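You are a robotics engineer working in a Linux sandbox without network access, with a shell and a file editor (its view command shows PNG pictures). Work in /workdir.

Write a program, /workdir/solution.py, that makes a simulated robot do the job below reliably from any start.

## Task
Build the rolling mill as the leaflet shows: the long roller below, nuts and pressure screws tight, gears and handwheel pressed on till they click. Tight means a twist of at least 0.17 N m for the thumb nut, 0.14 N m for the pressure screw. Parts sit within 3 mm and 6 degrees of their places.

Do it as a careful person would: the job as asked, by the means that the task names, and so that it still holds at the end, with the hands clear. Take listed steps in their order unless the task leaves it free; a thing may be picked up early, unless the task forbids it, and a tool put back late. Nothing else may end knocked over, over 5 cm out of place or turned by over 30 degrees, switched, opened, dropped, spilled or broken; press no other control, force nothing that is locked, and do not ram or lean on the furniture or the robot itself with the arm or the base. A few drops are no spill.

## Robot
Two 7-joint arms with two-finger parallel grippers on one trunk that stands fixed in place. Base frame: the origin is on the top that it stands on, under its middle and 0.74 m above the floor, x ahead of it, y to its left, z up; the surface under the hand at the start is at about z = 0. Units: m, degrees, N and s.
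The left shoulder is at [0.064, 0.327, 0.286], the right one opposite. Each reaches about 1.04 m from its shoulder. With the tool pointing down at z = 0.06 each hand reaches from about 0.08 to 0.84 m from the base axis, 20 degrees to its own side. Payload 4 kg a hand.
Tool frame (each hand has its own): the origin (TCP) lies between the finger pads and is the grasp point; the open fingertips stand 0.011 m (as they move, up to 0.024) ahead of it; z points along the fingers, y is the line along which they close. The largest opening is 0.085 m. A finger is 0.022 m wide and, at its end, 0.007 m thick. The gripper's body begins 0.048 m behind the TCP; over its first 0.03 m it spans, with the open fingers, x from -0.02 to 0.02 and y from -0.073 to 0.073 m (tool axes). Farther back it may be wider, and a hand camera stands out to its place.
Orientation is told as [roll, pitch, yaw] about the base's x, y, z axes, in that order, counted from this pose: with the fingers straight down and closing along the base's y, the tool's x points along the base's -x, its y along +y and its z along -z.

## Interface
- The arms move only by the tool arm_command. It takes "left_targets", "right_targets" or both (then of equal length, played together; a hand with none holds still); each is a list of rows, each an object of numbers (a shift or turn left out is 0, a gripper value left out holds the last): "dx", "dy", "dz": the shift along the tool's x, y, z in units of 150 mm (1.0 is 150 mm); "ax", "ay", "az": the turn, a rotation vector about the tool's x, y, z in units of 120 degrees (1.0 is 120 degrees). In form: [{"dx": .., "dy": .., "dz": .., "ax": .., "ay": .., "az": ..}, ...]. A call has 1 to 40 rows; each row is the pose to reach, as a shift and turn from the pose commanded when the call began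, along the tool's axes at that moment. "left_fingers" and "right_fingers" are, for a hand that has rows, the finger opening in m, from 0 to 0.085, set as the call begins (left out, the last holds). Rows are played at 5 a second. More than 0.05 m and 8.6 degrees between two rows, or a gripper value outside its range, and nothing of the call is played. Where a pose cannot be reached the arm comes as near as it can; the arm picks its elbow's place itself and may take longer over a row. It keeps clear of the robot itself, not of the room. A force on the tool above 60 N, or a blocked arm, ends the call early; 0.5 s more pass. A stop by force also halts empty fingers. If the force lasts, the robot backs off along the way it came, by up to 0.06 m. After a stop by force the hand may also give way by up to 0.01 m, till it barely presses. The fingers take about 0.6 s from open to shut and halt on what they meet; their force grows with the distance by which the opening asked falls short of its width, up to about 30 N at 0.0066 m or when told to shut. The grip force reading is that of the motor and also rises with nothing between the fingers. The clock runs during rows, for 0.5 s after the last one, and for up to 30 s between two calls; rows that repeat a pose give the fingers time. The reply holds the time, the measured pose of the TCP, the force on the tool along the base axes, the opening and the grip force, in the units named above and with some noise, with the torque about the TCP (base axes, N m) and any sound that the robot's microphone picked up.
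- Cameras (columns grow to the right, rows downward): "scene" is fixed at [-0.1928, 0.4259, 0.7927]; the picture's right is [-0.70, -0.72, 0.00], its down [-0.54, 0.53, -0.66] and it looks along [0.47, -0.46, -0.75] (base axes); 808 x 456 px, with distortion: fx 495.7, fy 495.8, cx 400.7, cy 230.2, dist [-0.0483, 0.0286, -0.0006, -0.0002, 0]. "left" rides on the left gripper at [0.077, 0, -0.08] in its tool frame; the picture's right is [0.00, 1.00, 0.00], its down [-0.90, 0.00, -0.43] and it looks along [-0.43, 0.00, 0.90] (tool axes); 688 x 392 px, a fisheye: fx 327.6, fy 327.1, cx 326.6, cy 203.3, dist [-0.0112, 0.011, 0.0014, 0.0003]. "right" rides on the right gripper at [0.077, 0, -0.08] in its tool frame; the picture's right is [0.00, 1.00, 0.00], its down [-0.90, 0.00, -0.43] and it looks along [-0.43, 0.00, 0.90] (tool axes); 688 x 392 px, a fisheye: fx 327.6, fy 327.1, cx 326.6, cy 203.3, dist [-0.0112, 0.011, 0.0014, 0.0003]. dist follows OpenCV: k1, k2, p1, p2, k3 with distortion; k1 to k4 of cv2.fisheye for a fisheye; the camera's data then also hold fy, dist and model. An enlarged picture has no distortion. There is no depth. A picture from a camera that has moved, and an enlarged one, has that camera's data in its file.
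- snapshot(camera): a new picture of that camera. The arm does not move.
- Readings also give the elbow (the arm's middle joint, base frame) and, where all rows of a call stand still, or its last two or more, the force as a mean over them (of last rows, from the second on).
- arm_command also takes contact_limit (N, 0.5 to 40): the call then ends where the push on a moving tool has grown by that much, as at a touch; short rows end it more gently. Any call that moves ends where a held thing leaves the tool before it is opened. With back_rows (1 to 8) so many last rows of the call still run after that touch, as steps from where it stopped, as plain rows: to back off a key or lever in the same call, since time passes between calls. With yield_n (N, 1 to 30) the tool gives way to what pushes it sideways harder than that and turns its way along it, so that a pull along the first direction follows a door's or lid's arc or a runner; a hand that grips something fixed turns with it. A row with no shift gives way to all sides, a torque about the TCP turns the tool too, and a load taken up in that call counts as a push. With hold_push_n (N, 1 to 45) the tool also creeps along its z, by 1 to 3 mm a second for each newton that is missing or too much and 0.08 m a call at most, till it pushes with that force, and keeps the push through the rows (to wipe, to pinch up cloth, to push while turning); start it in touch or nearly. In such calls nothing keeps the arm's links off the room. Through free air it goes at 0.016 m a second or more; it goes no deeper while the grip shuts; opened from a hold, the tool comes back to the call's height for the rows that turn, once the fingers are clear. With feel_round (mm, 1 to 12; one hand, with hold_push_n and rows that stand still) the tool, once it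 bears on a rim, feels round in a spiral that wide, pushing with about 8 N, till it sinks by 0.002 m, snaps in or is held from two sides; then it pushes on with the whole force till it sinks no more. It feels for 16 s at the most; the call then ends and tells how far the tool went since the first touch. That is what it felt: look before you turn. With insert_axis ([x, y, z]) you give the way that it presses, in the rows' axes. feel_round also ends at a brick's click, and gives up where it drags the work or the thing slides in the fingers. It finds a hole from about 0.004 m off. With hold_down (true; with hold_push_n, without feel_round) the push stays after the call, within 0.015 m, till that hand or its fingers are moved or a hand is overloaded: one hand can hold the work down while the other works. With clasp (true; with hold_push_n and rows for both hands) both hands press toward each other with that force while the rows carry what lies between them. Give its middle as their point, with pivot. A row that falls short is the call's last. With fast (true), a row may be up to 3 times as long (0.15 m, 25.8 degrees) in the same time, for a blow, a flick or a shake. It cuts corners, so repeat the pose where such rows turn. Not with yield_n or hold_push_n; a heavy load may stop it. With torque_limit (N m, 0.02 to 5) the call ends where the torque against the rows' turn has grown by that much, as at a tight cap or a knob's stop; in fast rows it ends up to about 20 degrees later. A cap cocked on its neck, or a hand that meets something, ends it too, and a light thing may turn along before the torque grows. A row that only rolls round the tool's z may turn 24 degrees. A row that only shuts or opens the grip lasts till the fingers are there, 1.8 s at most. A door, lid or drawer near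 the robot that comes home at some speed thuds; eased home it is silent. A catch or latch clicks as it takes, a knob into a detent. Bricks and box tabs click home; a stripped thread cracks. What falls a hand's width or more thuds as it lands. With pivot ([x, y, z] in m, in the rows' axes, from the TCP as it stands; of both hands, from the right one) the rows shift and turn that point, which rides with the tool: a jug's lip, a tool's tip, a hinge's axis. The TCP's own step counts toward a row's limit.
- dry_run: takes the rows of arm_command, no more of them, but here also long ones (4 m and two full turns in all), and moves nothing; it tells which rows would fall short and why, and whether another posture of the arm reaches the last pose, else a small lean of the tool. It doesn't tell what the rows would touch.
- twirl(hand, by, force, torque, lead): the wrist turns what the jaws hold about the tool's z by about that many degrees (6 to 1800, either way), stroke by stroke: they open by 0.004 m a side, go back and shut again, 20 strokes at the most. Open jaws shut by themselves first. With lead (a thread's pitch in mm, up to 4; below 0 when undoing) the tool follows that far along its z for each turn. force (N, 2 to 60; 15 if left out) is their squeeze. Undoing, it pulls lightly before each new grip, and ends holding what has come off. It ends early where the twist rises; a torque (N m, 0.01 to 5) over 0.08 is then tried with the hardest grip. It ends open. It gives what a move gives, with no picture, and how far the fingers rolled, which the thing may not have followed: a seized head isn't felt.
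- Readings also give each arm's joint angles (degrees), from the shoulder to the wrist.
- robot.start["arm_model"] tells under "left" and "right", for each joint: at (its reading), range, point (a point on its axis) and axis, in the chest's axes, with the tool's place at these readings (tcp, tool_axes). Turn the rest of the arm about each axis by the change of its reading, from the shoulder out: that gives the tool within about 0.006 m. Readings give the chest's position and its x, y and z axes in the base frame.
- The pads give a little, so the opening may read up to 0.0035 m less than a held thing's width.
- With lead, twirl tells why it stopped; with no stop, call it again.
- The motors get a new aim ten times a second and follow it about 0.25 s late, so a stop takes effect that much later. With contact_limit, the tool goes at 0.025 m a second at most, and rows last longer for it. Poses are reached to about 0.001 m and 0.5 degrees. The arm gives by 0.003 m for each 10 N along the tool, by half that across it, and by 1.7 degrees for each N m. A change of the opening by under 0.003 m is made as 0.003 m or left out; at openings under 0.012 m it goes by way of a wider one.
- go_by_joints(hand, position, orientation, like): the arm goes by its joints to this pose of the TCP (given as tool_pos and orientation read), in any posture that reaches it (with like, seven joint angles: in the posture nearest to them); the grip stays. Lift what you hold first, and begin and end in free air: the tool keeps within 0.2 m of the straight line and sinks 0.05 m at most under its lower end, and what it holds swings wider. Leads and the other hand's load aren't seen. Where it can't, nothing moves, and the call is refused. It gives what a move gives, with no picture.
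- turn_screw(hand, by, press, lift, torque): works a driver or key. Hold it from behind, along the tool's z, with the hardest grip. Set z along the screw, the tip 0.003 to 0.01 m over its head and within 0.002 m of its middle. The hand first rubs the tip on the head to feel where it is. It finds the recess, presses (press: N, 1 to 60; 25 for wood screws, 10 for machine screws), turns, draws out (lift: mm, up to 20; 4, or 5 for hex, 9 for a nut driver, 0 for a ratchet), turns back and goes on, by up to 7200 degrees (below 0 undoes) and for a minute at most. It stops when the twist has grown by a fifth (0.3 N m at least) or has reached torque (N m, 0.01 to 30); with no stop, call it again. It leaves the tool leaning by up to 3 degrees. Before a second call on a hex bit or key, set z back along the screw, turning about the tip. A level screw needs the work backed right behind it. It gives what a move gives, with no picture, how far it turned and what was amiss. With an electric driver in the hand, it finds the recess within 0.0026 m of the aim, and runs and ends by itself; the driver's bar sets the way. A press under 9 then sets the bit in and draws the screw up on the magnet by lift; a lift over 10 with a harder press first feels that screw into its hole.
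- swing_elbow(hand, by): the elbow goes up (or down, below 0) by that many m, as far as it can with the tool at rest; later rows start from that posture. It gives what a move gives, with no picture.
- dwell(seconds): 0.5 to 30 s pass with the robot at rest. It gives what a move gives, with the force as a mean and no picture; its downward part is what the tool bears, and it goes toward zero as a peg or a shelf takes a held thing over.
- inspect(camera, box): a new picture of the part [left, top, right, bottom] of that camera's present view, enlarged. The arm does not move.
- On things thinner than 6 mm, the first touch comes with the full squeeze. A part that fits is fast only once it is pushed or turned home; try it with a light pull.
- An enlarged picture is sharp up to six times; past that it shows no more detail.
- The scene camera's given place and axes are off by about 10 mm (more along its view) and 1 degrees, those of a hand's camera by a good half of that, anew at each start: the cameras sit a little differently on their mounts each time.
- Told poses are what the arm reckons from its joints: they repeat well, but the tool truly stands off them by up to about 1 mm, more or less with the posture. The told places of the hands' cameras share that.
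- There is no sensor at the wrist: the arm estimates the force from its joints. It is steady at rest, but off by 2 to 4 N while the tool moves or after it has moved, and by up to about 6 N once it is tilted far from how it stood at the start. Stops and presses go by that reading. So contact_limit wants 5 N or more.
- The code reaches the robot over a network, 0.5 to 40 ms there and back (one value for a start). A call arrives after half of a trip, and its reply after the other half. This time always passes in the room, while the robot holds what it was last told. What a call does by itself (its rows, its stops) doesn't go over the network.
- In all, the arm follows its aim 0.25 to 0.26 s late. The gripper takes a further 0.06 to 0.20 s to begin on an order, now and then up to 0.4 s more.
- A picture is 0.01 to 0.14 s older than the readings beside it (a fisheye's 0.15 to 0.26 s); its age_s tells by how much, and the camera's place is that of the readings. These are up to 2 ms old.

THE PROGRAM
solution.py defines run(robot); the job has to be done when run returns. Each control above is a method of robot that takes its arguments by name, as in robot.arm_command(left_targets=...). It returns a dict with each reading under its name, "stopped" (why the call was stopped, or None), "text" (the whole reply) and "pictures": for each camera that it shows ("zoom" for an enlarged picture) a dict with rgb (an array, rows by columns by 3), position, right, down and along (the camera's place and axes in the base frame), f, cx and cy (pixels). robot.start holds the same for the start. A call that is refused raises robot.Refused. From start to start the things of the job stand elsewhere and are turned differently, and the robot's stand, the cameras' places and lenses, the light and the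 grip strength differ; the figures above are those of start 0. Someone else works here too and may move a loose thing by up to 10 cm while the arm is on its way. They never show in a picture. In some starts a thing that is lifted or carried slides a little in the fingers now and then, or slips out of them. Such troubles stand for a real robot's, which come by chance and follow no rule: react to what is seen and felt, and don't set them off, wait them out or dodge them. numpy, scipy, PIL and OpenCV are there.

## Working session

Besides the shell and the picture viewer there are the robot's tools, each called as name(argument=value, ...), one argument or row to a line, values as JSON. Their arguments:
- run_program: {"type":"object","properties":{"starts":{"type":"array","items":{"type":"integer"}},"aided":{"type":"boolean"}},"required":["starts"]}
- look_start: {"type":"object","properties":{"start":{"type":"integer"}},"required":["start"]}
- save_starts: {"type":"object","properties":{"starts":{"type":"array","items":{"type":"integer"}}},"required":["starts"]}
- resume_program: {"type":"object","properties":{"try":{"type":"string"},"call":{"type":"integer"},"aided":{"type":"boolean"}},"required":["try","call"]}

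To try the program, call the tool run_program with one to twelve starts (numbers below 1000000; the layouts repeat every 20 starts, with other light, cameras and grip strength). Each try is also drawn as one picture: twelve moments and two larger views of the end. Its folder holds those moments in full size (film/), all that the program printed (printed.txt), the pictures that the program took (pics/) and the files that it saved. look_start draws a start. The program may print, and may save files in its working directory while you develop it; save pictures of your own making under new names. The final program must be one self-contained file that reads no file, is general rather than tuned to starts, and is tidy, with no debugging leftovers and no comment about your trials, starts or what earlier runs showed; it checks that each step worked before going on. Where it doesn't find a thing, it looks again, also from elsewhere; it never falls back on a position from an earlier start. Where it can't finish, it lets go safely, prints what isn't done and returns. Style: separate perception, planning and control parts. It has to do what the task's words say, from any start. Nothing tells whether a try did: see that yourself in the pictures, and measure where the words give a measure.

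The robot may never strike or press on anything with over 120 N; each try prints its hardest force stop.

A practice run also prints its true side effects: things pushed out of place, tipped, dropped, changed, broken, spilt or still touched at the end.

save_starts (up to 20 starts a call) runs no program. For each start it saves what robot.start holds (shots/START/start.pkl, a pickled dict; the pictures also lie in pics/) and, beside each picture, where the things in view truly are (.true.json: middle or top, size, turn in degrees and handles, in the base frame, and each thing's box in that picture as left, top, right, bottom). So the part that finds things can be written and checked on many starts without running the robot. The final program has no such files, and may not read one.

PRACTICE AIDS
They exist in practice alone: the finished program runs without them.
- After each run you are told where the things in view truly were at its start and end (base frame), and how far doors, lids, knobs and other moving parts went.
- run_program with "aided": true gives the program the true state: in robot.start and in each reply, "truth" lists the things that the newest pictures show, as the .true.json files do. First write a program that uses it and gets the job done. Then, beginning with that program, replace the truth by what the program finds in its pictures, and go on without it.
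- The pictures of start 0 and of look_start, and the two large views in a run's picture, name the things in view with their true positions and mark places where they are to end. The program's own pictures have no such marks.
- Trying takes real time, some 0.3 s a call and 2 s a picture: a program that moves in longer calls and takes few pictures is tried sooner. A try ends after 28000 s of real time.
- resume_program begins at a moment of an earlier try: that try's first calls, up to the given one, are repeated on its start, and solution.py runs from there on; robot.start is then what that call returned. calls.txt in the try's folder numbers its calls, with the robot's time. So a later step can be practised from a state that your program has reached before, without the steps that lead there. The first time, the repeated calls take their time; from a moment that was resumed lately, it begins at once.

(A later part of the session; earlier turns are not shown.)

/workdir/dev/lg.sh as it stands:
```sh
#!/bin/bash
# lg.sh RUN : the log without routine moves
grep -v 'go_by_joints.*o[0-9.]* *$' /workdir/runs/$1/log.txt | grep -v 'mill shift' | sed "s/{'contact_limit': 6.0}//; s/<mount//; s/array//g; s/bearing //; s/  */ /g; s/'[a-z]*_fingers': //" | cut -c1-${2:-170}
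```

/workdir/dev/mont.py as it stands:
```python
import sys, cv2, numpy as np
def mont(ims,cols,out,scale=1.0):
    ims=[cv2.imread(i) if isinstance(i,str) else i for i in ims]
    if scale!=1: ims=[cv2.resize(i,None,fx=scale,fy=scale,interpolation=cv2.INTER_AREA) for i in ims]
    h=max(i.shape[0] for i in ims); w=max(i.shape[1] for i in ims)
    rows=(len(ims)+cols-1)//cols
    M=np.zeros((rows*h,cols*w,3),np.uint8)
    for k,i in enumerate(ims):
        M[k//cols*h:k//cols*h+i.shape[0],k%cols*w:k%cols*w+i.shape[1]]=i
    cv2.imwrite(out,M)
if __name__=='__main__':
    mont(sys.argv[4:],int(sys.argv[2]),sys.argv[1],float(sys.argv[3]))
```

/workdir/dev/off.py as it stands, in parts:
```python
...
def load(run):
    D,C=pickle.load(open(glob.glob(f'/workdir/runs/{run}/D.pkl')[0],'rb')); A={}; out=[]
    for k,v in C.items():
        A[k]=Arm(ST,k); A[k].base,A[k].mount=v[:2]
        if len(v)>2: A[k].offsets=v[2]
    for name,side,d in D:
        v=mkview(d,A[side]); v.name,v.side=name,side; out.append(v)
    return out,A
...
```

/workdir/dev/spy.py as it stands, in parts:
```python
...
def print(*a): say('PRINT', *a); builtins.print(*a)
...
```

```bash
cd /workdir; dev/lg.sh 019_start4 220 | sed -n '/CHECKPOINT 9/,$p' | head -150; cat dev/off.py
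```

```text
CHECKPOINT 9 call 445
PLAN thumb nut 0s -> thumb nut c0.6 w24 lean 0/0 drop 0 from [-105. -139. 12.] grip [-0. 0. 29.96]
 #446 885s L set_opening<release<open_for {0.0319} at [ -1.85 96.39 218.36] F[ 1. -2. -1.] o31.6 
followed thumb nut 2 ('0.78', ([-0.33, -0.16, 0.61]), ([-0., 0., -0.]))
 #454 897s L ease<take at [-105.16 -138.87 64.68] F[ 2. -1. 0.] o31.6 
 #455 900s L ease<take at [-105.67 -138.49 42.68] F[ 1. -1. 0.] o31.6 
 #456 901s L set_opening<grip<take {0.0154} at [-105.67 -138.39 42.68] F[ 2. -1. 0.] o24.8 
 #457 904s L ease<back_out<take at [-105.35 -139.25 96.79] F[ 2. -1. -3.] o24.8 
in hand thumb nut share 0.84 change [-0.01 -0. 0.85] [ 0.02 1.93 -0. ]
 #463 914s L ease<put at [ 23.82 -41.77 167.76] F[ 1. -1. -1.] o24.8 
in hand thumb nut share 0.85 change [-0.01 -0.03 -0.1 ] [ 0.03 0.38 -0. ]
 #466 917s L ease<screw_on<put at [ 23.92 -42.28 156.76] F[ 2. -1. -2.] o24.8 
 #467 935s L press<screw_on<put {'hold_push_n': 8, 'feel_round': 2} at [ 23.81 -42.18 155.16] F[ 2. -3. 8.] o24.8 the left tool went since the first touch: [0.0001, 0.0001, -0.0006]
 #468 1000s L twirl<screw_on<put {'by': 1800, 'force': 25, 'torque': 0.238, 'lead': 1.0} at [ 23.62 -41.58 152.06] F[ 2. -1. -0.] o37.6 fingers rolled: 980.0 / strokes: 6
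 #469 1061s L twirl<screw_on<put {'by': 1800, 'force': 25, 'torque': 0.238, 'lead': 1.0} at [ 23.42 -41.68 151.26] F[ 2. -2. -1.] o37.6 fingers rolled: 720.0 / strokes: 5
 #470 1114s L twirl<screw_on<put {'by': 1800, 'force': 25, 'torque': 0.238, 'lead': 1.0} at [ 23.61 -42.58 151.56] F[ 2. -0. -1.] o37.6 STOP the twist at the wrist rose to the torque asked for fingers rolled: 476.0 / str
 #471 1116s L set_opening<release<let_go {0.0319} at [ 23.61 -42.58 151.56] F[ 2. -0. -1.] o32.4 
 #472 1121s L ease<back_out<put at [ 23.82 -42.06 179.26] F[ 1. -2. -1.] o32.4 
 #473 1122s L ease<back_out<put at [ 24.32 -41.96 187.16] F[ 1. -1. -1.] o32.4 
followed thumb nut 2 ('0.81', ([ 0.29, -0.29, -0.38]), ([0., 0., 0.]))
CHECKPOINT 10 call 478
PLAN thumb nut 0s -> thumb nut c0.9 w24 lean 0/0 drop 0 from [-179. -210. 0.] grip [-0. 0. 29.96]
 #479 1136s L set_opening<release<open_for {0.0319} at [ 20.91 16.45 252.7 ] F[ 1. -1. 0.] o32.4 
followed thumb nut 2 ('0.83', ([-0.51, -0.19, 0.35]), ([-0., -0., -0.]))
 #486 1146s L ease<take at [-179.45 -209.52 51.7 ] F[ 1. -2. -1.] o32.4 
 #487 1148s L ease<take at [-179.66 -209.83 30.5 ] F[ 1. -1. 0.] o32.4 
 #488 1150s L set_opening<grip<take {0.0154} at [-179.66 -209.93 30.3 ] F[ 1. -1. 0.] o24.4 
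 #489 1152s L ease<back_out<take at [-179.14 -209.7 84.81] F[ 2. -0. -1.] o24.4 
PRINT Trying again, as the left arm has no free way.
 #491 1158s L ease<recover at [-179.26 -209.83 31.1 ] F[ 1. -1. -1.] o24.4 
 #492 1160s L set_opening<release<let_go {0.0319} at [-179.26 -209.83 30.9 ] F[ 1. -1. -1.] o31.6 
 #493 1163s L ease<back_out<recover at [-179.03 -209.59 95.11] F[ 1. -0. -2.] o31.6 
followed brass gear 3 ('0.68', ([ 0.84, 0.81, -0.43]), ([ 4.35, -0.01, 2.34]))
followed black gear 3 ('0.75', ([-0.23, 0.28, -1.18]), ([ 1.09, -0. , 0.19]))
followed handwheel 3 ('0.62', ([-1.38, 0.78, 0.27]), ([-0.1 , 0. , 0.02]))
followed pressure screw 3 ('0.69', ([-0.73, -0.46, 0.06]), ([ 0.11, -0.07, -0.48]))
found 1s 3 views; of {'thumb nut': 1} [('thumb n', [-180.0, -209.0, -0.0], 2, 0.79)]
PLAN thumb nut 0s -> thumb nut c0.9 w24 lean 0/0 drop 0 from [-180. -209. 0.] grip [-0. 0. 29.96]
 #503 1178s L set_opening<release<open_for {0.0319} at [-184.99 -105.94 236.93] F[ 2. -2. -1.] o31.6 
followed thumb nut 2 ('0.78', ([ 0.37, -0.1 , 0.03]), ([-0., 0., 0.]))
 #510 1191s L ease<take at [-179.35 -209.42 51.9 ] F[ 0. -1. -1.] o31.6 
 #511 1194s L ease<take at [-178.76 -209.33 29.6 ] F[ 0. -1. -0.] o31.6 
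 #512 1195s L set_opening<grip<take {0.0154} at [-178.76 -209.43 29.6 ] F[ 1. -1. -0.] o24.8 
 #513 1198s L ease<back_out<take at [-179.54 -209.2 85.01] F[ 2. -1. -1.] o24.8 
in hand thumb nut share 0.87 change [-0.01 -0.06 0.66] [ 0.05 1.76 -0. ]
 #518 1206s L ease<put at [-22.34 42.1 167.12] F[ 1. -2. 0.] o24.8 
in hand thumb nut share 0.87 change [-0.02 0.12 -0.51] [-0.02 0.33 0. ]
 #521 1210s L ease<screw_on<put at [-22.34 42.49 155.51] F[ 1. -1. -1.] o24.8 
 #522 1227s L press<screw_on<put {'hold_push_n': 8, 'feel_round': 2} at [-22.14 42.28 154.12] F[-2. -0. 6.] o24.8 the left tool went since the first touch: [-0.0001, 0.0, -0.0005]
 #523 1292s L twirl<screw_on<put {'by': 1800, 'force': 25, 'torque': 0.238, 'lead': 1.0} at [-22.54 42.08 151.91] F[ 1. 1. -1.] o36.4 fingers rolled: 1010.0 / strokes: 6
 #524 1352s L twirl<screw_on<put {'by': 1800, 'force': 25, 'torque': 0.238, 'lead': 1.0} at [-22.44 42.48 150.41] F[ 2. -1. -2.] o37.6 fingers rolled: 730.0 / strokes: 5
 #525 1404s L twirl<screw_on<put {'by': 1800, 'force': 25, 'torque': 0.238, 'lead': 1.0} at [-22.84 42.18 149.91] F[ 1. -1. -0.] o36.8 STOP the twist at the wrist rose to the torque asked for fingers rolled: 424.0 / stro
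 #526 1406s L set_opening<release<let_go {0.0319} at [-22.74 42.18 149.91] F[ 1. -1. -0.] o31.6 
 #527 1411s L ease<back_out<put at [-21.93 42.21 180.22] F[ 1. -1. -1.] o31.6 
 #528 1412s L ease<back_out<put at [-21.93 42.31 185.22] F[ 2. -0. -1.] o31.6 
followed thumb nut 2 ('0.82', ([ 0.21, 1.06, -0.03]), ([0., 0., 0.]))
CHECKPOINT 11 call 533
PLAN pressure screw 1s -> cup c7.0 w30 lean 32/44 drop 1 from [-170. 134. 10.] grip [15.2 0. 34.76]
 #535 1435s R set_opening<release<open_for {0.0375} at [ 329.37 -381.16 604.09] F[-3. 1. 2.] o38.0 
followed pressure screw 2 ('0.67', ([-0.63, -0.89, 1.08]), ([-0.03, -0.01, 0.12]))
 #543 1449s R ease<take at [-141.31 144.29 55.5 ] F[ 1. -0. 3.] o38.0 
 #544 1451s R ease<take at [-141.11 144.38 33.5 ] F[1. 0. 2.] o38.0 
 #545 1453s R set_opening<grip<take {0.021} at [-141.01 144.38 33.6 ] F[1. 0. 2.] o30.0 
 #546 1456s R ease<back_out<take at [-141.02 145.31 87.91] F[ 1. -0. -3.] o30.0 
in hand pressure screw share 0.70 change [-0.3 -0.01 -0.27] [-0.01 1.15 0.01]
 #552 1466s R ease<put at [-108.66 -19.72 97.59] F[1. 2. 1.] o30.0 
in hand pressure screw share 0.73 change [0.2 0.23 0.22] [ 0.05 -0.03 -0.05]
 #555 1470s R ease<feed<put at [-108.76 -19.92 93.19] F[1. 1. 3.] o30.0 STOP stopped in row 9 (right hand): the force on the tool changed by as much as was asked; the commanded pose now lies on the row's line, as far alo
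 #556 1471s R ease<feed<put at [-108.66 -19.62 93.09] F[1. 1. 4.] o30.0 STOP stopped in row 5 (right hand): the force on the tool changed by as much as was asked; the commanded pose now lies on the row's line, as far alo
 #557 1479s R press<feed<put {'hold_push_n': 8, 'feel_round': 3} at [-107.47 -17.13 76.09] F[0. 1. 2.] o29.6 STOP stopped in row 5 (right hand): it sank and bears again, or is held from two sides; the commanded pose is n
 #558 1482s R ease<feed<put at [-107.37 -17.22 88.79] F[ 0. 1. -2.] o29.6 
 #559 1484s R ease<feed<put at [-107.57 -17.23 76.69] F[1. 0. 0.] o29.6 
 #560 1486s R set_opening<release<let_go {0.0375} at [-107.57 -17.23 76.69] F[2. 1. 1.] o38.0 
 #561 1488s R ease<back_out<put at [-108.36 -19.61 118.39] F[1. 1. 0.] o38.0 
followed pressure screw 2 ('0.71', ([0.84, 1.12, 1.32]), ([ 1.93, -0.66, 0. ]))
PLAN pressure screw 0s -> pressure screw c0.0 w30 lean 2/0 drop 0 from [-107. -32. 40.] grip [-0. 0. 38.05]
 #567 1498s R set_opening<release<open_for {0.0375} at [-96.54 -59.91 182.63] F[1. 0. 0.] o38.0 
followed pressure screw 2 ('0.72', ([-2.56, -4.6 , -0.8 ]), ([-10.51, 7.15, 0.12]))
 #574 1512s R ease<take at [-105.95 -30.95 99.03] F[ 2. -1. -0.] o38.0 
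 #575 1514s R ease<take at [-105.94 -31.07 76.02] F[1. 2. 0.] o38.0 
 #576 1516s R set_opening<grip<take {0.021} at [-105.84 -31.16 77.22] F[ 1. 2. -0.] o30.4 
 #577 1517s R ease<back_out<take at [-105.74 -30.46 93.72] F[-0. -1. 4.] o30.4 STOP stopped in row 5 (right hand): the force on the tool changed by as much as was asked; the commanded pose now lies on the row's line, as 
 #578 1523s R ease<back_out<take at [-107.71 -33.96 125.42] F[-1. -1. -2.] o30.4 
 #579 1524s R ease<back_out<take at [-108.4 -34.97 130.02] F[-2. -2. -2.] o30.4 
in hand pressure screw share 0.50 change [-0.02 0.14 -1.43] [ 0.03 -0.97 0. ]
 #584 1532s R ease<put at [ -0.64 -42.07 192.92] F[2. 0. 0.] o30.4 
in hand pressure screw share 0.51 change [-0.01 0.12 0.72] [-0.04 1.33 0. ]
 #587 1536s R ease<screw_on<put at [ -0.13 -41.27 185.93] F[1. 1. 1.] o30.4 STOP stopped in row 11 (right hand): the force on the tool changed by as much as was asked; the commanded pose now lies on the row's line, as fa
 #588 1537s R ease<screw_on<put at [ 0.17 -41.36 185.83] F[-0. 0. 6.] o30.4 
 #589 1543s R press<screw_on<put {'hold_push_n': 8, 'feel_round': 2} at [ -1.33 -41.67 175.83] F[ 1. -1. 0.] o30.0 STOP stopped in row 5 (right hand): it sank and bears again, or is held from two sides; the commanded pos
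 #590 1608s R twirl<screw_on<put {'by': 1800, 'force': 25, 'torque': 0.196, 'lead': 1.25} at [ -0.72 -42.18 173.23] F[-0. 1. -1.] o44.5 fingers rolled: 880.0 / strokes: 6
 #591 1670s R twirl<screw_on<put {'by': 1800, 'force': 25, 'torque': 0.196, 'lead': 1.25} at [ 0.08 -42.48 170.73] F[ 1. 1. -2.] o44.5 fingers rolled: 720.0 / strokes: 5
 #592 1735s R twirl<screw_on<put {'by': 1800, 'force': 25, 'torque': 0.196, 'lead': 1.25} at [ -0.42 -41.89 168.42] F[ 1. 1. -2.] o44.5 STOP the twist at the wrist rose to the torque asked for fingers rolled: 553.0 / str
 #593 1736s R set_opening<release<let_go {0.0375} at [ -0.42 -41.89 168.42] F[ 1. 1. -2.] o37.2 
 #594 1740s R ease<back_out<put at [ 0.45 -42.03 224.73] F[ 0. -0. -1.] o37.2 
followed pressure screw 2 ('0.71', ([-1.78, -0.27, 0.65]), ([0.09, 4.34, 0. ]))
CHECKPOINT 12 call 599
PLAN pressure screw 0s -> cup c4.8 w30 lean 29/44 drop 1 from [-184. -136. 10.] grip [15.2 0. 31.76]
 #601 1751s L set_opening<release<open_for {0.0375} at [329.06 278.28 602.46] F[ 0. -5. 0.] o37.6 
followed pressure screw 2 ('0.71', ([0.39, 0.26, 0.97]), ([-0.05, 0.03, 0.22]))
 #609 1765s L ease<take at [-158.44 -150.51 52.92] F[ 2. -2. -0.] o37.6 
 #610 1768s L ease<take at [-158.35 -150.73 31.02] F[ 3. -0. -2.] o37.6 
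 #611 1769s L set_opening<grip<take {0.021} at [-158.35 -150.73 31.12] F[ 3. -0. -1.] o30.0 
 #612 1772s L ease<back_out<take at [-158.42 -151.28 85.22] F[ 2. -1. -2.] o30.0 
in hand pressure screw share 0.68 change [-0.49 0.03 -0.46] [ 0.02 1.07 -0.03]
 #616 1783s L ease<put at [-108.55 16.36 94.92] F[ 1. -2. -2.] o30.0 
in hand pressure screw share 0.68 change [ 0.06 -0.2 0.07] [ 0.01 -0.04 -0.01]
 #619 1786s L ease<feed<put at [-107.65 15.45 88.72] F[ 2. -4. 0.] o30.0 STOP stopped in row 9 (left hand): the force on the tool changed by as much as was asked; the commanded pose now lies on the row's line, as far alo
 #620 1787s L ease<feed<put at [-107.95 15.85 88.82] F[ 4. -5. 4.] o30.0 
 #621 1791s L press<feed<put {'hold_push_n': 8, 'feel_round': 3} at [-107.46 15.84 73.32] F[ 2. -3. -0.] o30.0 STOP stopped in row 5 (left hand): it sank and bears again, or is held from two sides; the commanded pose is 
 #622 1794s L ease<feed<put at [-107.85 15.95 85.92] F[ 1. -0. -2.] o30.0 
 #623 1796s L ease<feed<put at [-107.76 15.94 73.62] F[ 0. -2. -1.] o30.0 
 #624 1798s L set_opening<release<let_go {0.0375} at [-107.86 16.04 73.62] F[ 1. -3. -0.] o38.0 
 #625 1800s L ease<back_out<put at [-108.13 16.07 114.93] F[ 1. -3. -0.] o38.0 
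followed pressure screw 2 ('0.67', ([0.34, 0.73, 1.72]), ([ 1.02, -0.01, 0. ]))
PLAN pressure screw 0s -> pressure screw c0.0 w30 lean 1/0 drop 0 from [-108. 28. 40.] grip [-0. 0. 38.05]
 #634 1819s R set_opening<release<open_for {0.0375} at [ 329.17 -381.46 603.49] F[-2. 2. 4.] o37.2 
followed pressure screw 2 ('0.74', ([-0.52, -4.39, -1.1 ]), ([-9.58, 1.41, 0.02]))
 #642 1840s R ease<take at [-107.48 30.01 97.77] F[-1. -0. -1.] o37.2 
 #643 1842s R ease<take at [-107.57 29.59 76.47] F[ 2. -0. -1.] o37.2 
 #644 1844s R set_opening<grip<take {0.021} at [-107.57 29.69 76.47] F[ 2. -0. -1.] o30.0 
 #645 1846s R ease<back_out<take at [-107.95 27.93 133.48] F[ 0. 0. -3.] o30.0 
in hand pressure screw share 0.54 change [-0.01 -0. -1.26] [-0.11 -0.37 -0. ]
 #651 1856s R ease<put at [ -0.31 41.92 192.38] F[ 1. -0. -1.] o30.0 
in hand pressure screw share 0.63 change [-0.03 0.04 2.17] [-0.15 7.82 0.02]
 #654 1860s R ease<screw_on<put at [ 5.4 42.17 185.41] F[-0. -1. 1.] o30.0 
 #655 1865s R press<screw_on<put {'hold_push_n': 8, 'feel_round': 2} at [ 2. 42.25 176.11] F[-1. -0. -0.] o30.0 STOP stopped in row 5 (right hand): it sank and bears again, or is held from two sides; the commanded pose i
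 #656 1936s R twirl<screw_on<put {'by': 1800, 'force': 25, 'torque': 0.196, 'lead': 1.25} at [ 1.7 41.95 172.31] F[ 0. 1. -2.] o43.9 fingers rolled: 860.0 / strokes: 6
 #657 2001s R twirl<screw_on<put {'by': 1800, 'force': 25, 'torque': 0.196, 'lead': 1.25} at [ 1.91 41.95 168.92] F[ 1. -0. -1.] o45.2 fingers rolled: 720.0 / strokes: 5
 #658 2058s R twirl<screw_on<put {'by': 1800, 'force': 25, 'torque': 0.196, 'lead': 1.25} at [ 1.91 42.35 167.52] F[ 0. -1. -1.] o45.6 STOP the twist at the wrist rose to the torque asked for fingers rolled: 502.0 / stro
 #659 2060s R set_opening<release<let_go {0.0375} at [ 1.91 42.35 167.52] F[ 0. -1. -1.] o37.6 
 #660 2063s R ease<back_out<put at [ 4.48 42.09 225.32] F[ 1. -2. -2.] o37.6 
followed pressure screw 2 ('0.65', ([-0.28, 0.47, 1.46]), ([0.11, 2. , 0. ]))
CHECKPOINT 13 call 665
PLAN brass gear 3s -> brass gear c3.7 w30 lean 11/14 drop 0 from [ -79. -174. 28.] grip [-8.5 0. 20.05]
 #666 2072s R set_opening<release<open_for {0.0375} at [-77.46 21.12 252.77] F[ 1. 0. -0.] o37.6 
followed brass gear 2 ('0.72', ([ 0.1 , -0.71, 1.01]), ([-3.22, 0.01, -1.79]))
 #673 2092s R ease<take at [ -79.27 -162.37 67.98] F[ 1. -0. -1.] o37.6 
 #674 2094s R ease<take at [ -80.05 -162.09 45.98] F[ 1. -0. 0.] o37.6 
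 #675 2096s R set_opening<grip<take {0.021} at [ -79.15 -161.89 46.18] F[1. 0. 0.] o29.3 
 #676 2098s R ease<back_out<take at [ -79.68 -162.23 100.48] F[ 1. -1. -3.] o29.3 
PRINT Trying again, as the right arm has no free way.
 #678 2106s R ease<recover at [ -79.64 -162.29 54.28] F[ 1. -1. 2.] o29.3 STOP stopped in row 21 (right hand): the force on the tool changed by as much as was asked; the commanded pose now lies on the row's line, as far 
 #679 2107s R ease<recover at [ -79.64 -162.38 54.28] F[ 2. -0. 1.] o29.3 STOP stopped in row 3 (right hand): the force on the tool changed by as much as was asked; the commanded pose now lies on the row's line, as far a
 #680 2108s R set_opening<release<let_go {0.0375} at [ -79.64 -162.38 54.28] F[ 2. -1. 1.] o37.6 
 #681 2111s R ease<back_out<recover at [ -80.69 -161.93 110.98] F[ 0. 0. -2.] o37.6 
followed black gear 3 ('0.78', ([ 1.66, -0.21, -0.82]), ([-0.44, -0. , -0.02]))
followed handwheel 3 ('0.69', ([ 1.14, -0.14, 0.74]), ([ 0.14, -0. , -0.04]))
found 3s 3 views; of {'brass gear': 1} [('brass g', [-79.0, -189.0, 24.0], 31, 0.65)]
PLAN brass gear 5s -> brass gear c5.4 w30 lean 43/14 drop 0 from [ -79. -189. 25.] grip [ 8.5 0. 20.05]
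import sys,glob,pickle,time,json
sys.path.insert(0,'/workdir/dev')
exec(''.join(open(f).read() for f in sorted(glob.glob('/workdir/src/*.py'))))
from mont import mont
np.set_printoptions(precision=2,suppress=True,linewidth=170)
def mkview(d,cal):
    t=d['told']; pic=dict(rgb=cv2.imdecode(d['rgb'],1),f=d['f'],cx=d['c'][0],cy=d['c'][1],right=t[:3,0],down=t[:3,1],along=t[:3,2],position=t[:3,3]/1000)
    return View(pic,cal,d['tool'],d['opening'])
ST=pickle.load(open('/workdir/shots/0/start.pkl','rb'))
def load(run):
    D,C=pickle.load(open(glob.glob(f'/workdir/runs/{run}/D.pkl')[0],'rb')); A={}; out=[]
    for k,v in C.items():
        A[k]=Arm(ST,k); A[k].base,A[k].mount=v[:2]
        if len(v)>2: A[k].offsets=v[2]
    for name,side,d in D:
        v=mkview(d,A[side]); v.name,v.side=name,side; out.append(v)
    return out,A
def draw(v,bodies,others=(),col=(0,255,255),im=None,r=16):
    im=v.rgb[:,:,::-1].copy() if im is None else im
    for b in bodies:
        o=Outline(v,b,[x for x in others if x is not b])
        for u in v.project(apply(b.pose,o.points)): cv2.circle(im,tuple(int(a) for a in u*16),r,col,-1,cv2.LINE_AA,4)
    return im
def show(p): return f"{p[:3,3]} {rotation_vector(p[:3,:3])}"
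def truth(s):
    things={}
    for f in glob.glob(f'/workdir/shots/{s%20}/**/*.true.json',recursive=True):
        for t in json.load(open(f))['things']: things[(t['name'],tuple(t['centre']))]=t
    return list(things.values())
```

```bash
cd /workdir; dev/lg.sh 019_start4 260 | sed -n '/CHECKPOINT 13/,$p' | tail -n +18 | head -90; echo ------; dev/lg.sh 019_start12 200 | grep -n 'PRINT\|PLAN\|Trouble\|found' | cut -c1-200
```

```text
 #691 2136s R set_opening<release<open_for {0.0375} at [ -6.03 -146.24 247.13] F[ 2. -2. -1.] o37.6 
followed brass gear 2 ('0.66', ([-0.11, -1.82, -0.89]), ([-4.38, -1.91, -0.97]))
 #700 2164s R ease<take at [ -79.75 -181.32 64.99] F[2. 0. 1.] o37.6 
 #701 2166s R ease<take at [ -79.74 -181.23 42.99] F[0. 1. 2.] o37.6 
 #702 2168s R set_opening<grip<take {0.021} at [ -79.74 -181.23 42.99] F[0. 1. 2.] o30.0 
 #703 2171s R ease<back_out<take at [ -79.26 -180.78 99.78] F[1. 1. 0.] o30.0 
PRINT Trying again, as the right arm has no free way.
 #705 2178s R ease<recover at [ -78.63 -181.12 45.49] F[0. 2. 3.] o30.0 
 #706 2179s R set_opening<release<let_go {0.0375} at [ -78.63 -181.22 45.39] F[0. 2. 3.] o37.6 
 #707 2182s R ease<back_out<recover at [ -79.06 -181.17 110.18] F[1. 2. 1.] o37.6 
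followed black gear 3 ('0.79', ([ 0.14, 0.06, -1.16]), ([0.31, 0. , 0.1 ]))
followed handwheel 3 ('0.68', ([ 0.11, -0.08, 0.38]), ([ 0.25, -0. , -0.11]))
found 3s 3 views; of {'brass gear': 1} [('brass g', [-78.0, -188.0, 25.0], 34, 0.65)]
PLAN brass gear 6s -> brass gear c5.7 w30 lean 28/29 drop 0 from [ -78. -188. 25.] grip [-8.5 0. 20.05]
 #718 2215s L set_opening<release<open_for {0.0375} at [328.96 278.38 603.06] F[ 1. -5. -0.] o38.0 
followed brass gear 2 ('0.48', ([-0.93, 0.43, -1.26]), ([2.44, 3.83, 2.42]))
 #726 2228s L ease<take at [ -73.6 -186.46 67.05] F[ 2. -0. -1.] o38.0 
 #727 2230s L ease<take at [ -73.61 -187.2 45.36] F[ 1. 0. -1.] o38.0 
 #728 2231s L set_opening<grip<take {0.021} at [ -73.71 -187.4 45.66] F[ 1. -1. 0.] o30.4 
 #729 2234s L ease<back_out<take at [ -73.9 -186.22 101.92] F[ 2. 0. -3.] o30.4 
in hand brass gear share 0.50 change [-0.23 0.5 -0.41] [-0. -1.07 -0. ]
 #734 2242s L ease<put at [ 0.66 -112. 72.26] F[ 2. -1. -1.] o30.4 
in hand brass gear share 0.51 change [0.11 0.13 0.2 ] [ 0.01 -0.5 0.02]
 #737 2245s L ease<press_on<put at [ -0.33 -103.41 73.36] F[ 0. -4. -1.] o30.4 
 #738 2248s L press<press_on<put {'hold_push_n': 12, 'feel_round': 2} at [ -0.81 -76.62 73.94] F[ 2. -3. -1.] o29.6 STOP stopped in row 5 (left hand): it sank and bears again, or is held from two sides; the commanded pose is now the measured one the left tool 
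 #739 2266s L press<press_on<put {'hold_push_n': 20, 'feel_round': 2} at [ -0.11 -75.53 73.95] F[-1. -9. -1.] o29.6 the left tool went since the first touch: [0.0008, 0.0009, 0.0002]
 #740 2282s L press<press_on<put {'hold_push_n': 30, 'feel_round': 2} at [ 0.09 -74.63 74.54] F[ 0. -10. -3.] o29.6 the left tool went since the first touch: [0.0001, 0.0007, 0.0002]
 #741 2299s L press<press_on<put {'hold_push_n': 40, 'feel_round': 2} at [ -0.3 -74.53 74.74] F[ 2. -8. -3.] o29.6 the left tool went since the first touch: [-0.0004, 0.0001, 0.0002]
 #742 2301s L set_opening<release<let_go {0.0375} at [ -0.21 -74.83 74.44] F[ 2. -1. -0.] o37.6 
 #743 2304s L ease<back_out<put at [ 0.85 -125.89 71.87] F[ 2. -2. -0.] o37.6 
followed brass gear 2 ('0.56', ([ 0.33, -7.55, 2.22]), ([-0.46, -0. , -1.97]))
CHECKPOINT 14 call 750
PLAN black gear 4s -> black gear c4.8 w30 lean 14/14 drop 0 from [ -79. -230. 27.] grip [-8.5 0. 20.05]
 #751 2321s L set_opening<release<open_for {0.0375} at [-18.29 -35.5 201.16] F[ 2. 1. -0.] o37.6 
followed black gear 2 ('0.72', ([-0.61, 0.94, 0.56]), ([ 1. , 0.01, -0.43]))
 #759 2333s L ease<take at [ -79.61 -216.13 67.42] F[1. 0. 0.] o37.6 
 #760 2335s L ease<take at [ -79.52 -215.85 45.22] F[1. 1. 1.] o37.6 
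 #761 2337s L set_opening<grip<take {0.021} at [ -79.52 -215.85 45.12] F[1. 2. 1.] o29.6 
 #762 2340s L ease<back_out<take at [ -79.2 -217.11 99.32] F[ 2. 1. -2.] o29.6 
in hand black gear share 0.54 change [ 0.16 -0.15 0.57] [-0. 0.87 -0.01]
 #767 2352s L ease<put at [ 0.26 -90.72 107.27] F[ 1. -0. -0.] o29.6 
in hand black gear share 0.56 change [0.14 0.19 0.49] [ 0. -1.18 0. ]
 #770 2355s L ease<press_on<put at [ 0.47 -80.93 107.96] F[ 3. 0. -1.] o29.6 
 #771 2373s L press<press_on<put {'hold_push_n': 12, 'feel_round': 2} at [ 0.18 -72.43 108.76] F[ 0. -9. -3.] o29.6 the left tool went since the first touch: [0.0, 0.0004, 0.0004]
 #772 2390s L press<press_on<put {'hold_push_n': 20, 'feel_round': 2} at [ 0.78 -72.34 109.46] F[ -0. -10. -3.] o29.6 the left tool went since the first touch: [0.0007, 0.0003, 0.0006]
 #773 2406s L press<press_on<put {'hold_push_n': 30, 'feel_round': 2} at [ 0.48 -71.83 110.36] F[ 3. -9. -6.] o29.3 the left tool went since the first touch: [-0.0006, 0.0003, 0.0009]
 #774 2423s L press<press_on<put {'hold_push_n': 40, 'feel_round': 2} at [ -0.41 -71.83 107.86] F[ 3. -7. 2.] o29.3 the left tool went since the first touch: [-0.0006, -0.0001, -0.0025]
 #775 2425s L set_opening<release<let_go {0.0375} at [ -0.41 -72.03 107.86] F[ 2. 0. -1.] o37.6 
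 #776 2427s L ease<back_out<put at [ -0.06 -103.72 103.67] F[2. 0. 0.] o37.2 
PRINT Trying again, as the left hand does not come free.
 #777 2428s L set_opening<release<recover {0.0375} at [ 0.04 -103.52 103.97] F[2. 0. 0.] o37.2 
 #778 2430s L ease<back_out<recover at [ 0.64 -109.52 109.38] F[ 2. -0. -1.] o37.6 
found 1s 3 views; of {'black gear': 1} []
followed handwheel 4 ('0.60', ([0.36, 1.84, 1.1 ]), ([-0.2 , 0. , 0.06]))
found 8s 16 views; of {'black gear': 1} [('black g', [-13.0, -56.0, 13.0], 61, 0.68)]
PLAN black gear 1s None
Traceback (most recent call last):
 File "solution.py", line 1959, in run
 try: _run(robot)
 ~~~~^^^^^^^
 File "solution.py", line 1873, in run
 job.mount(seat)
 ~~~~~~~~~^^^^^^
 File "solution.py", line 1939, in _spy_mount
 _save(self); return _mount(self, seat)
 ~~~~~~^^^^^^^^^^^^
 File "solution.py", line 1857, in mount
 raise Trouble(f"there is no way to bring a {seat.kind.name}")
<run_path>.Trouble: there is no way to bring a black gear

------
10:found 25s 16 views; of {'short block': 4, 'tall bearing block': 2, 'thumb nut': 2, 'pressure screw': 2} [('tall be', [-158.0, 161.0, 15.0], 0, 0.82), ('short b', [-70.0, 102.0, 18.0], 1, 0.83), ('s
12:PLAN lower block 1s -> lower bearing block c3.7 w22 lean 0/0 drop 5 from [-70. 102. 19.] grip [ 0. 0. 21.54]
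19:PRINT Trying again, as the part has slipped from the fingers.
28:found 1s 3 views; of {'short block': 1} [('short b', [-70.0, 102.0, 19.0], 0, 0.85)]
29:PLAN lower block 1s -> lower bearing block c5.8 w22 lean 14/14 drop 10 from [-70. 102. 19.] grip [ 0. 0. 24.04]
31:PRINT Trying again, as the right arm was stopped on its way.
33:PLAN lower block 1s -> lower bearing block c6.7 w22 lean 0/0 drop 5 from [-70. 102. 19.] grip [ 0. 0. 21.54]
51:PLAN lower block 1s -> lower bearing block c9.9 w22 lean 14/15 drop 10 from [ 11. 269. 19.] grip [-0. 0. 24.04]
68:PLAN long roller 1s -> free place c2.3 w22 lean 14/15 drop 1 from [ 6. 214. 27.] grip [ 0. 0. 18.04]
71:PRINT Trying again, as the tall block is not where it was.
79:found 2s 3 views; of {'tall block': 1} [('tall be', [-69.0, 228.0, 27.0], 1, 0.92)]
80:PLAN long roller 0s -> long roller c2.4 w30 lean 0/0 drop 0.5 from [ 56. 220. 27.] grip [ 0. 0. 15.55]
97:PLAN middle block 2s -> middle bearing block c3.1 w22 lean 0/0 drop 0.5 from [-158. 162. 15.] grip [ 0. 0. 26.54]
113:PLAN middle block 1s -> middle bearing block c4.3 w22 lean 0/0 drop 0.5 from [-69. 228. 27.] grip [ 0. 0. 26.54]
120:PRINT Trying again, as the part has slipped from the fingers.
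125:found 1s 3 views; of {'tall block': 1} [('tall be', [-67.0, 227.0, 28.0], 0, 0.89)]
126:PLAN middle block 1s -> middle bearing block c4.3 w22 lean 0/0 drop 0.5 from [-67. 227. 27.] grip [ 0. 0. 26.54]
142:PLAN short roller 0s -> short roller c1.4 w30 lean 0/0 drop 0.5 from [ 75. -200. 27.] grip [ 0. 0. 15.55]
158:PLAN upper block 1s -> upper bearing block c6.9 w22 lean 14/14 drop 9.5 from [-33. 270. 19.] grip [ 0. 0. 24.04]
174:PLAN upper block 1s -> free place c5.7 w22 lean 29/29 drop 1 from [-95. 270. 19.] grip [ 0. 0. 24.04]
186:PLAN upper block 1s -> upper bearing block c8.1 w22 lean 15/14 drop 9.5 from [-60. 260. 19.] grip [ 0. 0. 24.04]
202:PLAN top bridge 0s -> top bridge c1.0 w29 lean 0/0 drop 0.5 from [ -2. -200. 19.] grip [-0. 0. 23.6]
218:PLAN thumb nut 1s -> free place c1.7 w24 lean 0/0 drop 1 from [-147. 87. 0.] grip [ 6. 0. 29.96]
230:PLAN thumb nut 0s -> thumb nut c0.8 w24 lean 0/0 drop 0 from [-180. 100. 0.] grip [-0. 0. 29.96]
249:PLAN thumb nut 2s -> free place c0.5 w24 lean 0/0 drop 1 from [-144. -19. 12.] grip [10. 0. 19.96]
261:PLAN thumb nut 2s -> free place c8.3 w24 lean 45/45 drop 1 from [-182. 99. 12.] grip [ 7.07 0. 29.03]
269:PRINT Trying again, as the part has slipped from the fingers.
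271:found 1s 3 views; of {'thumb nut': 1} [('thumb n', [-177.0, 94.0, 0.0], 1, 0.77)]
272:PLAN thumb nut 0s -> thumb nut c0.8 w24 lean 0/0 drop 0 from [-176. 94. 0.] grip [-0. 0. 29.96]
279:PRINT Trying again, as the part has slipped from the fingers.
282:found 1s 3 views; of {'thumb nut': 1} [('thumb n', [-174.0, 94.0, 0.0], 8, 0.8)]
283:PLAN thumb nut 0s -> thumb nut c0.8 w24 lean 7/0 drop 0 from [-174. 94. 1.] grip [-0. 0. 29.96]
290:PRINT Trying again, as the right arm has no free way.
306: raise Trouble(f"the {self.side} arm has no free way")
307:<run_path>.Trouble: the right arm has no free way
345: raise Trouble("the part has slipped from the fingers")
346:<run_path>.Trouble: the part has slipped from the fingers
```

```bash
cd /workdir; ls runs/019_start4 | grep -v '^v0' | head -40; ls runs/019_start4/film; cat runs/019_start4/printed.txt | tail -20; ls start0 start0/pics
```

```text
calls.txt
film
film.png
log.txt
pics
printed.txt
solution.py
state00.pkl
state01.pkl
state02.pkl
state03.pkl
state04.pkl
state05.pkl
state06.pkl
state07.pkl
state08.pkl
state09.pkl
state10.pkl
state11.pkl
state12.pkl
state13.pkl
state14.pkl
00_0s.png
01_67s.png
02_107s.png
03_187s.png
04_329s.png
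05_465s.png
06_727s.png
07_1000s.png
08_1292s.png
09_1735s.png
10_2058s.png
11_2525s.png
Trying again, as the left arm has no free way.
Trying again, as the right arm has no free way.
Trying again, as the right arm has no free way.
Trying again, as the left hand does not come free.
start0:
pics

start0/pics:
000_left.json
000_left.png
000_right.json
000_right.png
000_scene.json
000_scene.png
```

View /workdir/runs/019_start4/film.png

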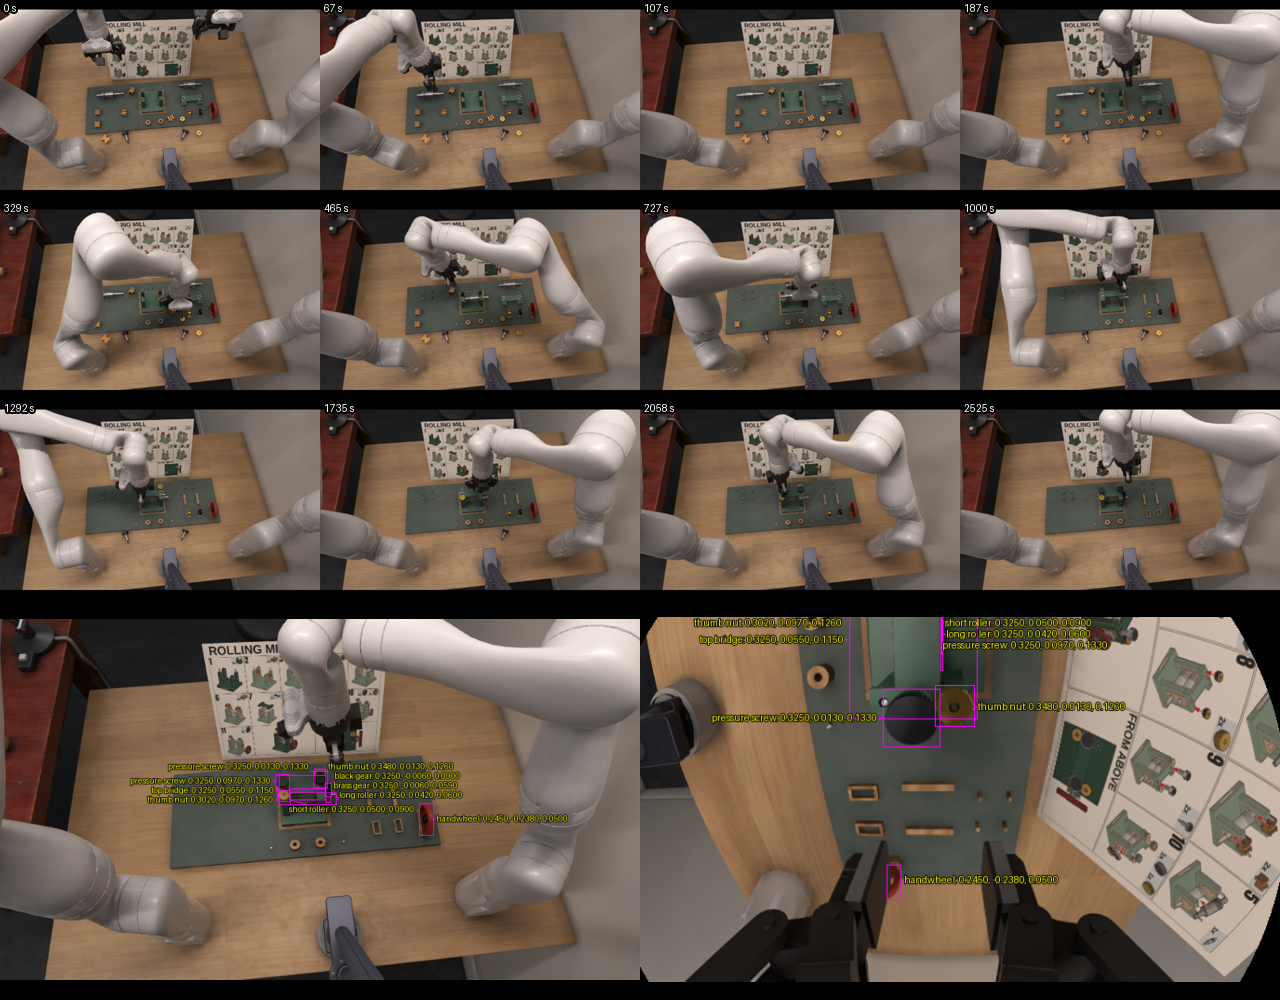

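```bash
cd /workdir; tail -5 runs/019_start4/calls.txt | cut -c1-300; ls runs/019_start4/v07* ; python - <<'E'
import json,glob
for f in glob.glob('shots/4/pics/*scene*.true.json')[:1]:
    d=json.load(open(f))
    for t in d['things']: print({k:v for k,v in t.items() if k!='box'})
    print([k for k in d if k!='things'])
E
```

```text
833 2522.0 s arm_command
834 2522.1 s inspect
835 2524.1 s go_by_joints
836 2524.8 s arm_command
837 2524.9 s inspect
runs/019_start4/v0725_follow0.jpg
runs/019_start4/v0725_follow1.jpg
runs/019_start4/v0733_hand.jpg
runs/019_start4/v0736_hand.jpg
runs/019_start4/v0750_follow0.jpg
runs/019_start4/v0750_follow1.jpg
runs/019_start4/v0758_follow0.jpg
runs/019_start4/v0758_follow1.jpg
runs/019_start4/v0766_hand.jpg
runs/019_start4/v0769_hand.jpg
{'name': 'short bearing block', 'centre': [0.231, -0.032, 0.019], 'size': [0.023, 0.034, 0.014], 'yaw': -156.0, 'tilt': 0, 'foot_top_z': [0.012, 0.026]}
{'name': 'tall bearing block', 'centre': [0.157, 0.283, 0.011], 'size': [0.023, 0.034, 0.031], 'yaw': 138.0, 'tilt': 90, 'foot_top_z': [0.0, 0.023]}
{'name': 'short bearing block', 'centre': [0.23, 0.322, 0.019], 'size': [0.023, 0.034, 0.014], 'yaw': -90.0, 'tilt': 180, 'foot_top_z': [0.012, 0.026]}
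{'name': 'short bearing block', 'centre': [0.28, 0.194, 0.019], 'size': [0.023, 0.034, 0.014], 'yaw': -105.0, 'tilt': 0, 'foot_top_z': [0.012, 0.026]}
{'name': 'tall bearing block', 'centre': [0.388, 0.148, 0.027], 'size': [0.023, 0.034, 0.031], 'yaw': 65.0, 'tilt': 0, 'foot_top_z': [0.012, 0.043]}
{'name': 'short bearing block', 'centre': [0.292, 0.322, 0.019], 'size': [0.023, 0.034, 0.014], 'yaw': -90.0, 'tilt': 180, 'foot_top_z': [0.012, 0.026]}
{'name': 'long roller', 'centre': [0.38, 0.258, 0.027], 'size': [0.03, 0.03, 0.136], 'yaw': 180.0, 'tilt': 90, 'foot_top_z': [0.012, 0.042]}
{'name': 'short roller', 'centre': [0.4, -0.154, 0.027], 'size': [0.03, 0.03, 0.12], 'yaw': 180.0, 'tilt': 90, 'foot_top_z': [0.012, 0.042]}
{'name': 'top bridge', 'centre': [0.323, -0.148, 0.027], 'size': [0.104, 0.066, 0.013], 'yaw': -90.0, 'tilt': 0, 'foot_top_z': [0.02, 0.033]}
{'name': 'brass gear', 'centre': [0.245, -0.124, 0.027], 'size': [0.029, 0.029, 0.011], 'yaw': 180.0, 'tilt': 90, 'foot_top_z': [0.012, 0.041]}
{'name': 'black gear', 'centre': [0.245, -0.179, 0.027], 'size': [0.029, 0.029, 0.011], 'yaw': 180.0, 'tilt': 90, 'foot_top_z': [0.012, 0.041]}
{'name': 'handwheel', 'centre': [0.245, -0.24, 0.05], 'size': [0.075, 0.075, 0.014], 'yaw': 180.0, 'tilt': 90, 'foot_top_z': [0.012, 0.087]}
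{'name': 'thumb nut', 'centre': [0.22, -0.087, 0.02], 'size': [0.025, 0.025, 0.015], 'yaw': 75.0, 'tilt': 0, 'foot_top_z': [0.012, 0.027]}
{'name': 'pressure screw', 'centre': [0.156, 0.186, 0.01], 'size': [0.03, 0.03, 0.056], 'yaw': 156.0, 'tilt': 75, 'foot_top_z': [-0.014, 0.035]}
{'name': 'thumb nut', 'centre': [0.146, -0.158, 0.008], 'size': [0.025, 0.025, 0.015], 'yaw': -85.0, 'tilt': 0, 'foot_top_z': [0.0, 0.015]}
{'name': 'pressure screw', 'centre': [0.142, -0.084, 0.011], 'size': [0.03, 0.03, 0.056], 'yaw': 144.0, 'tilt': 75, 'foot_top_z': [-0.011, 0.033]}
['time_s']
```

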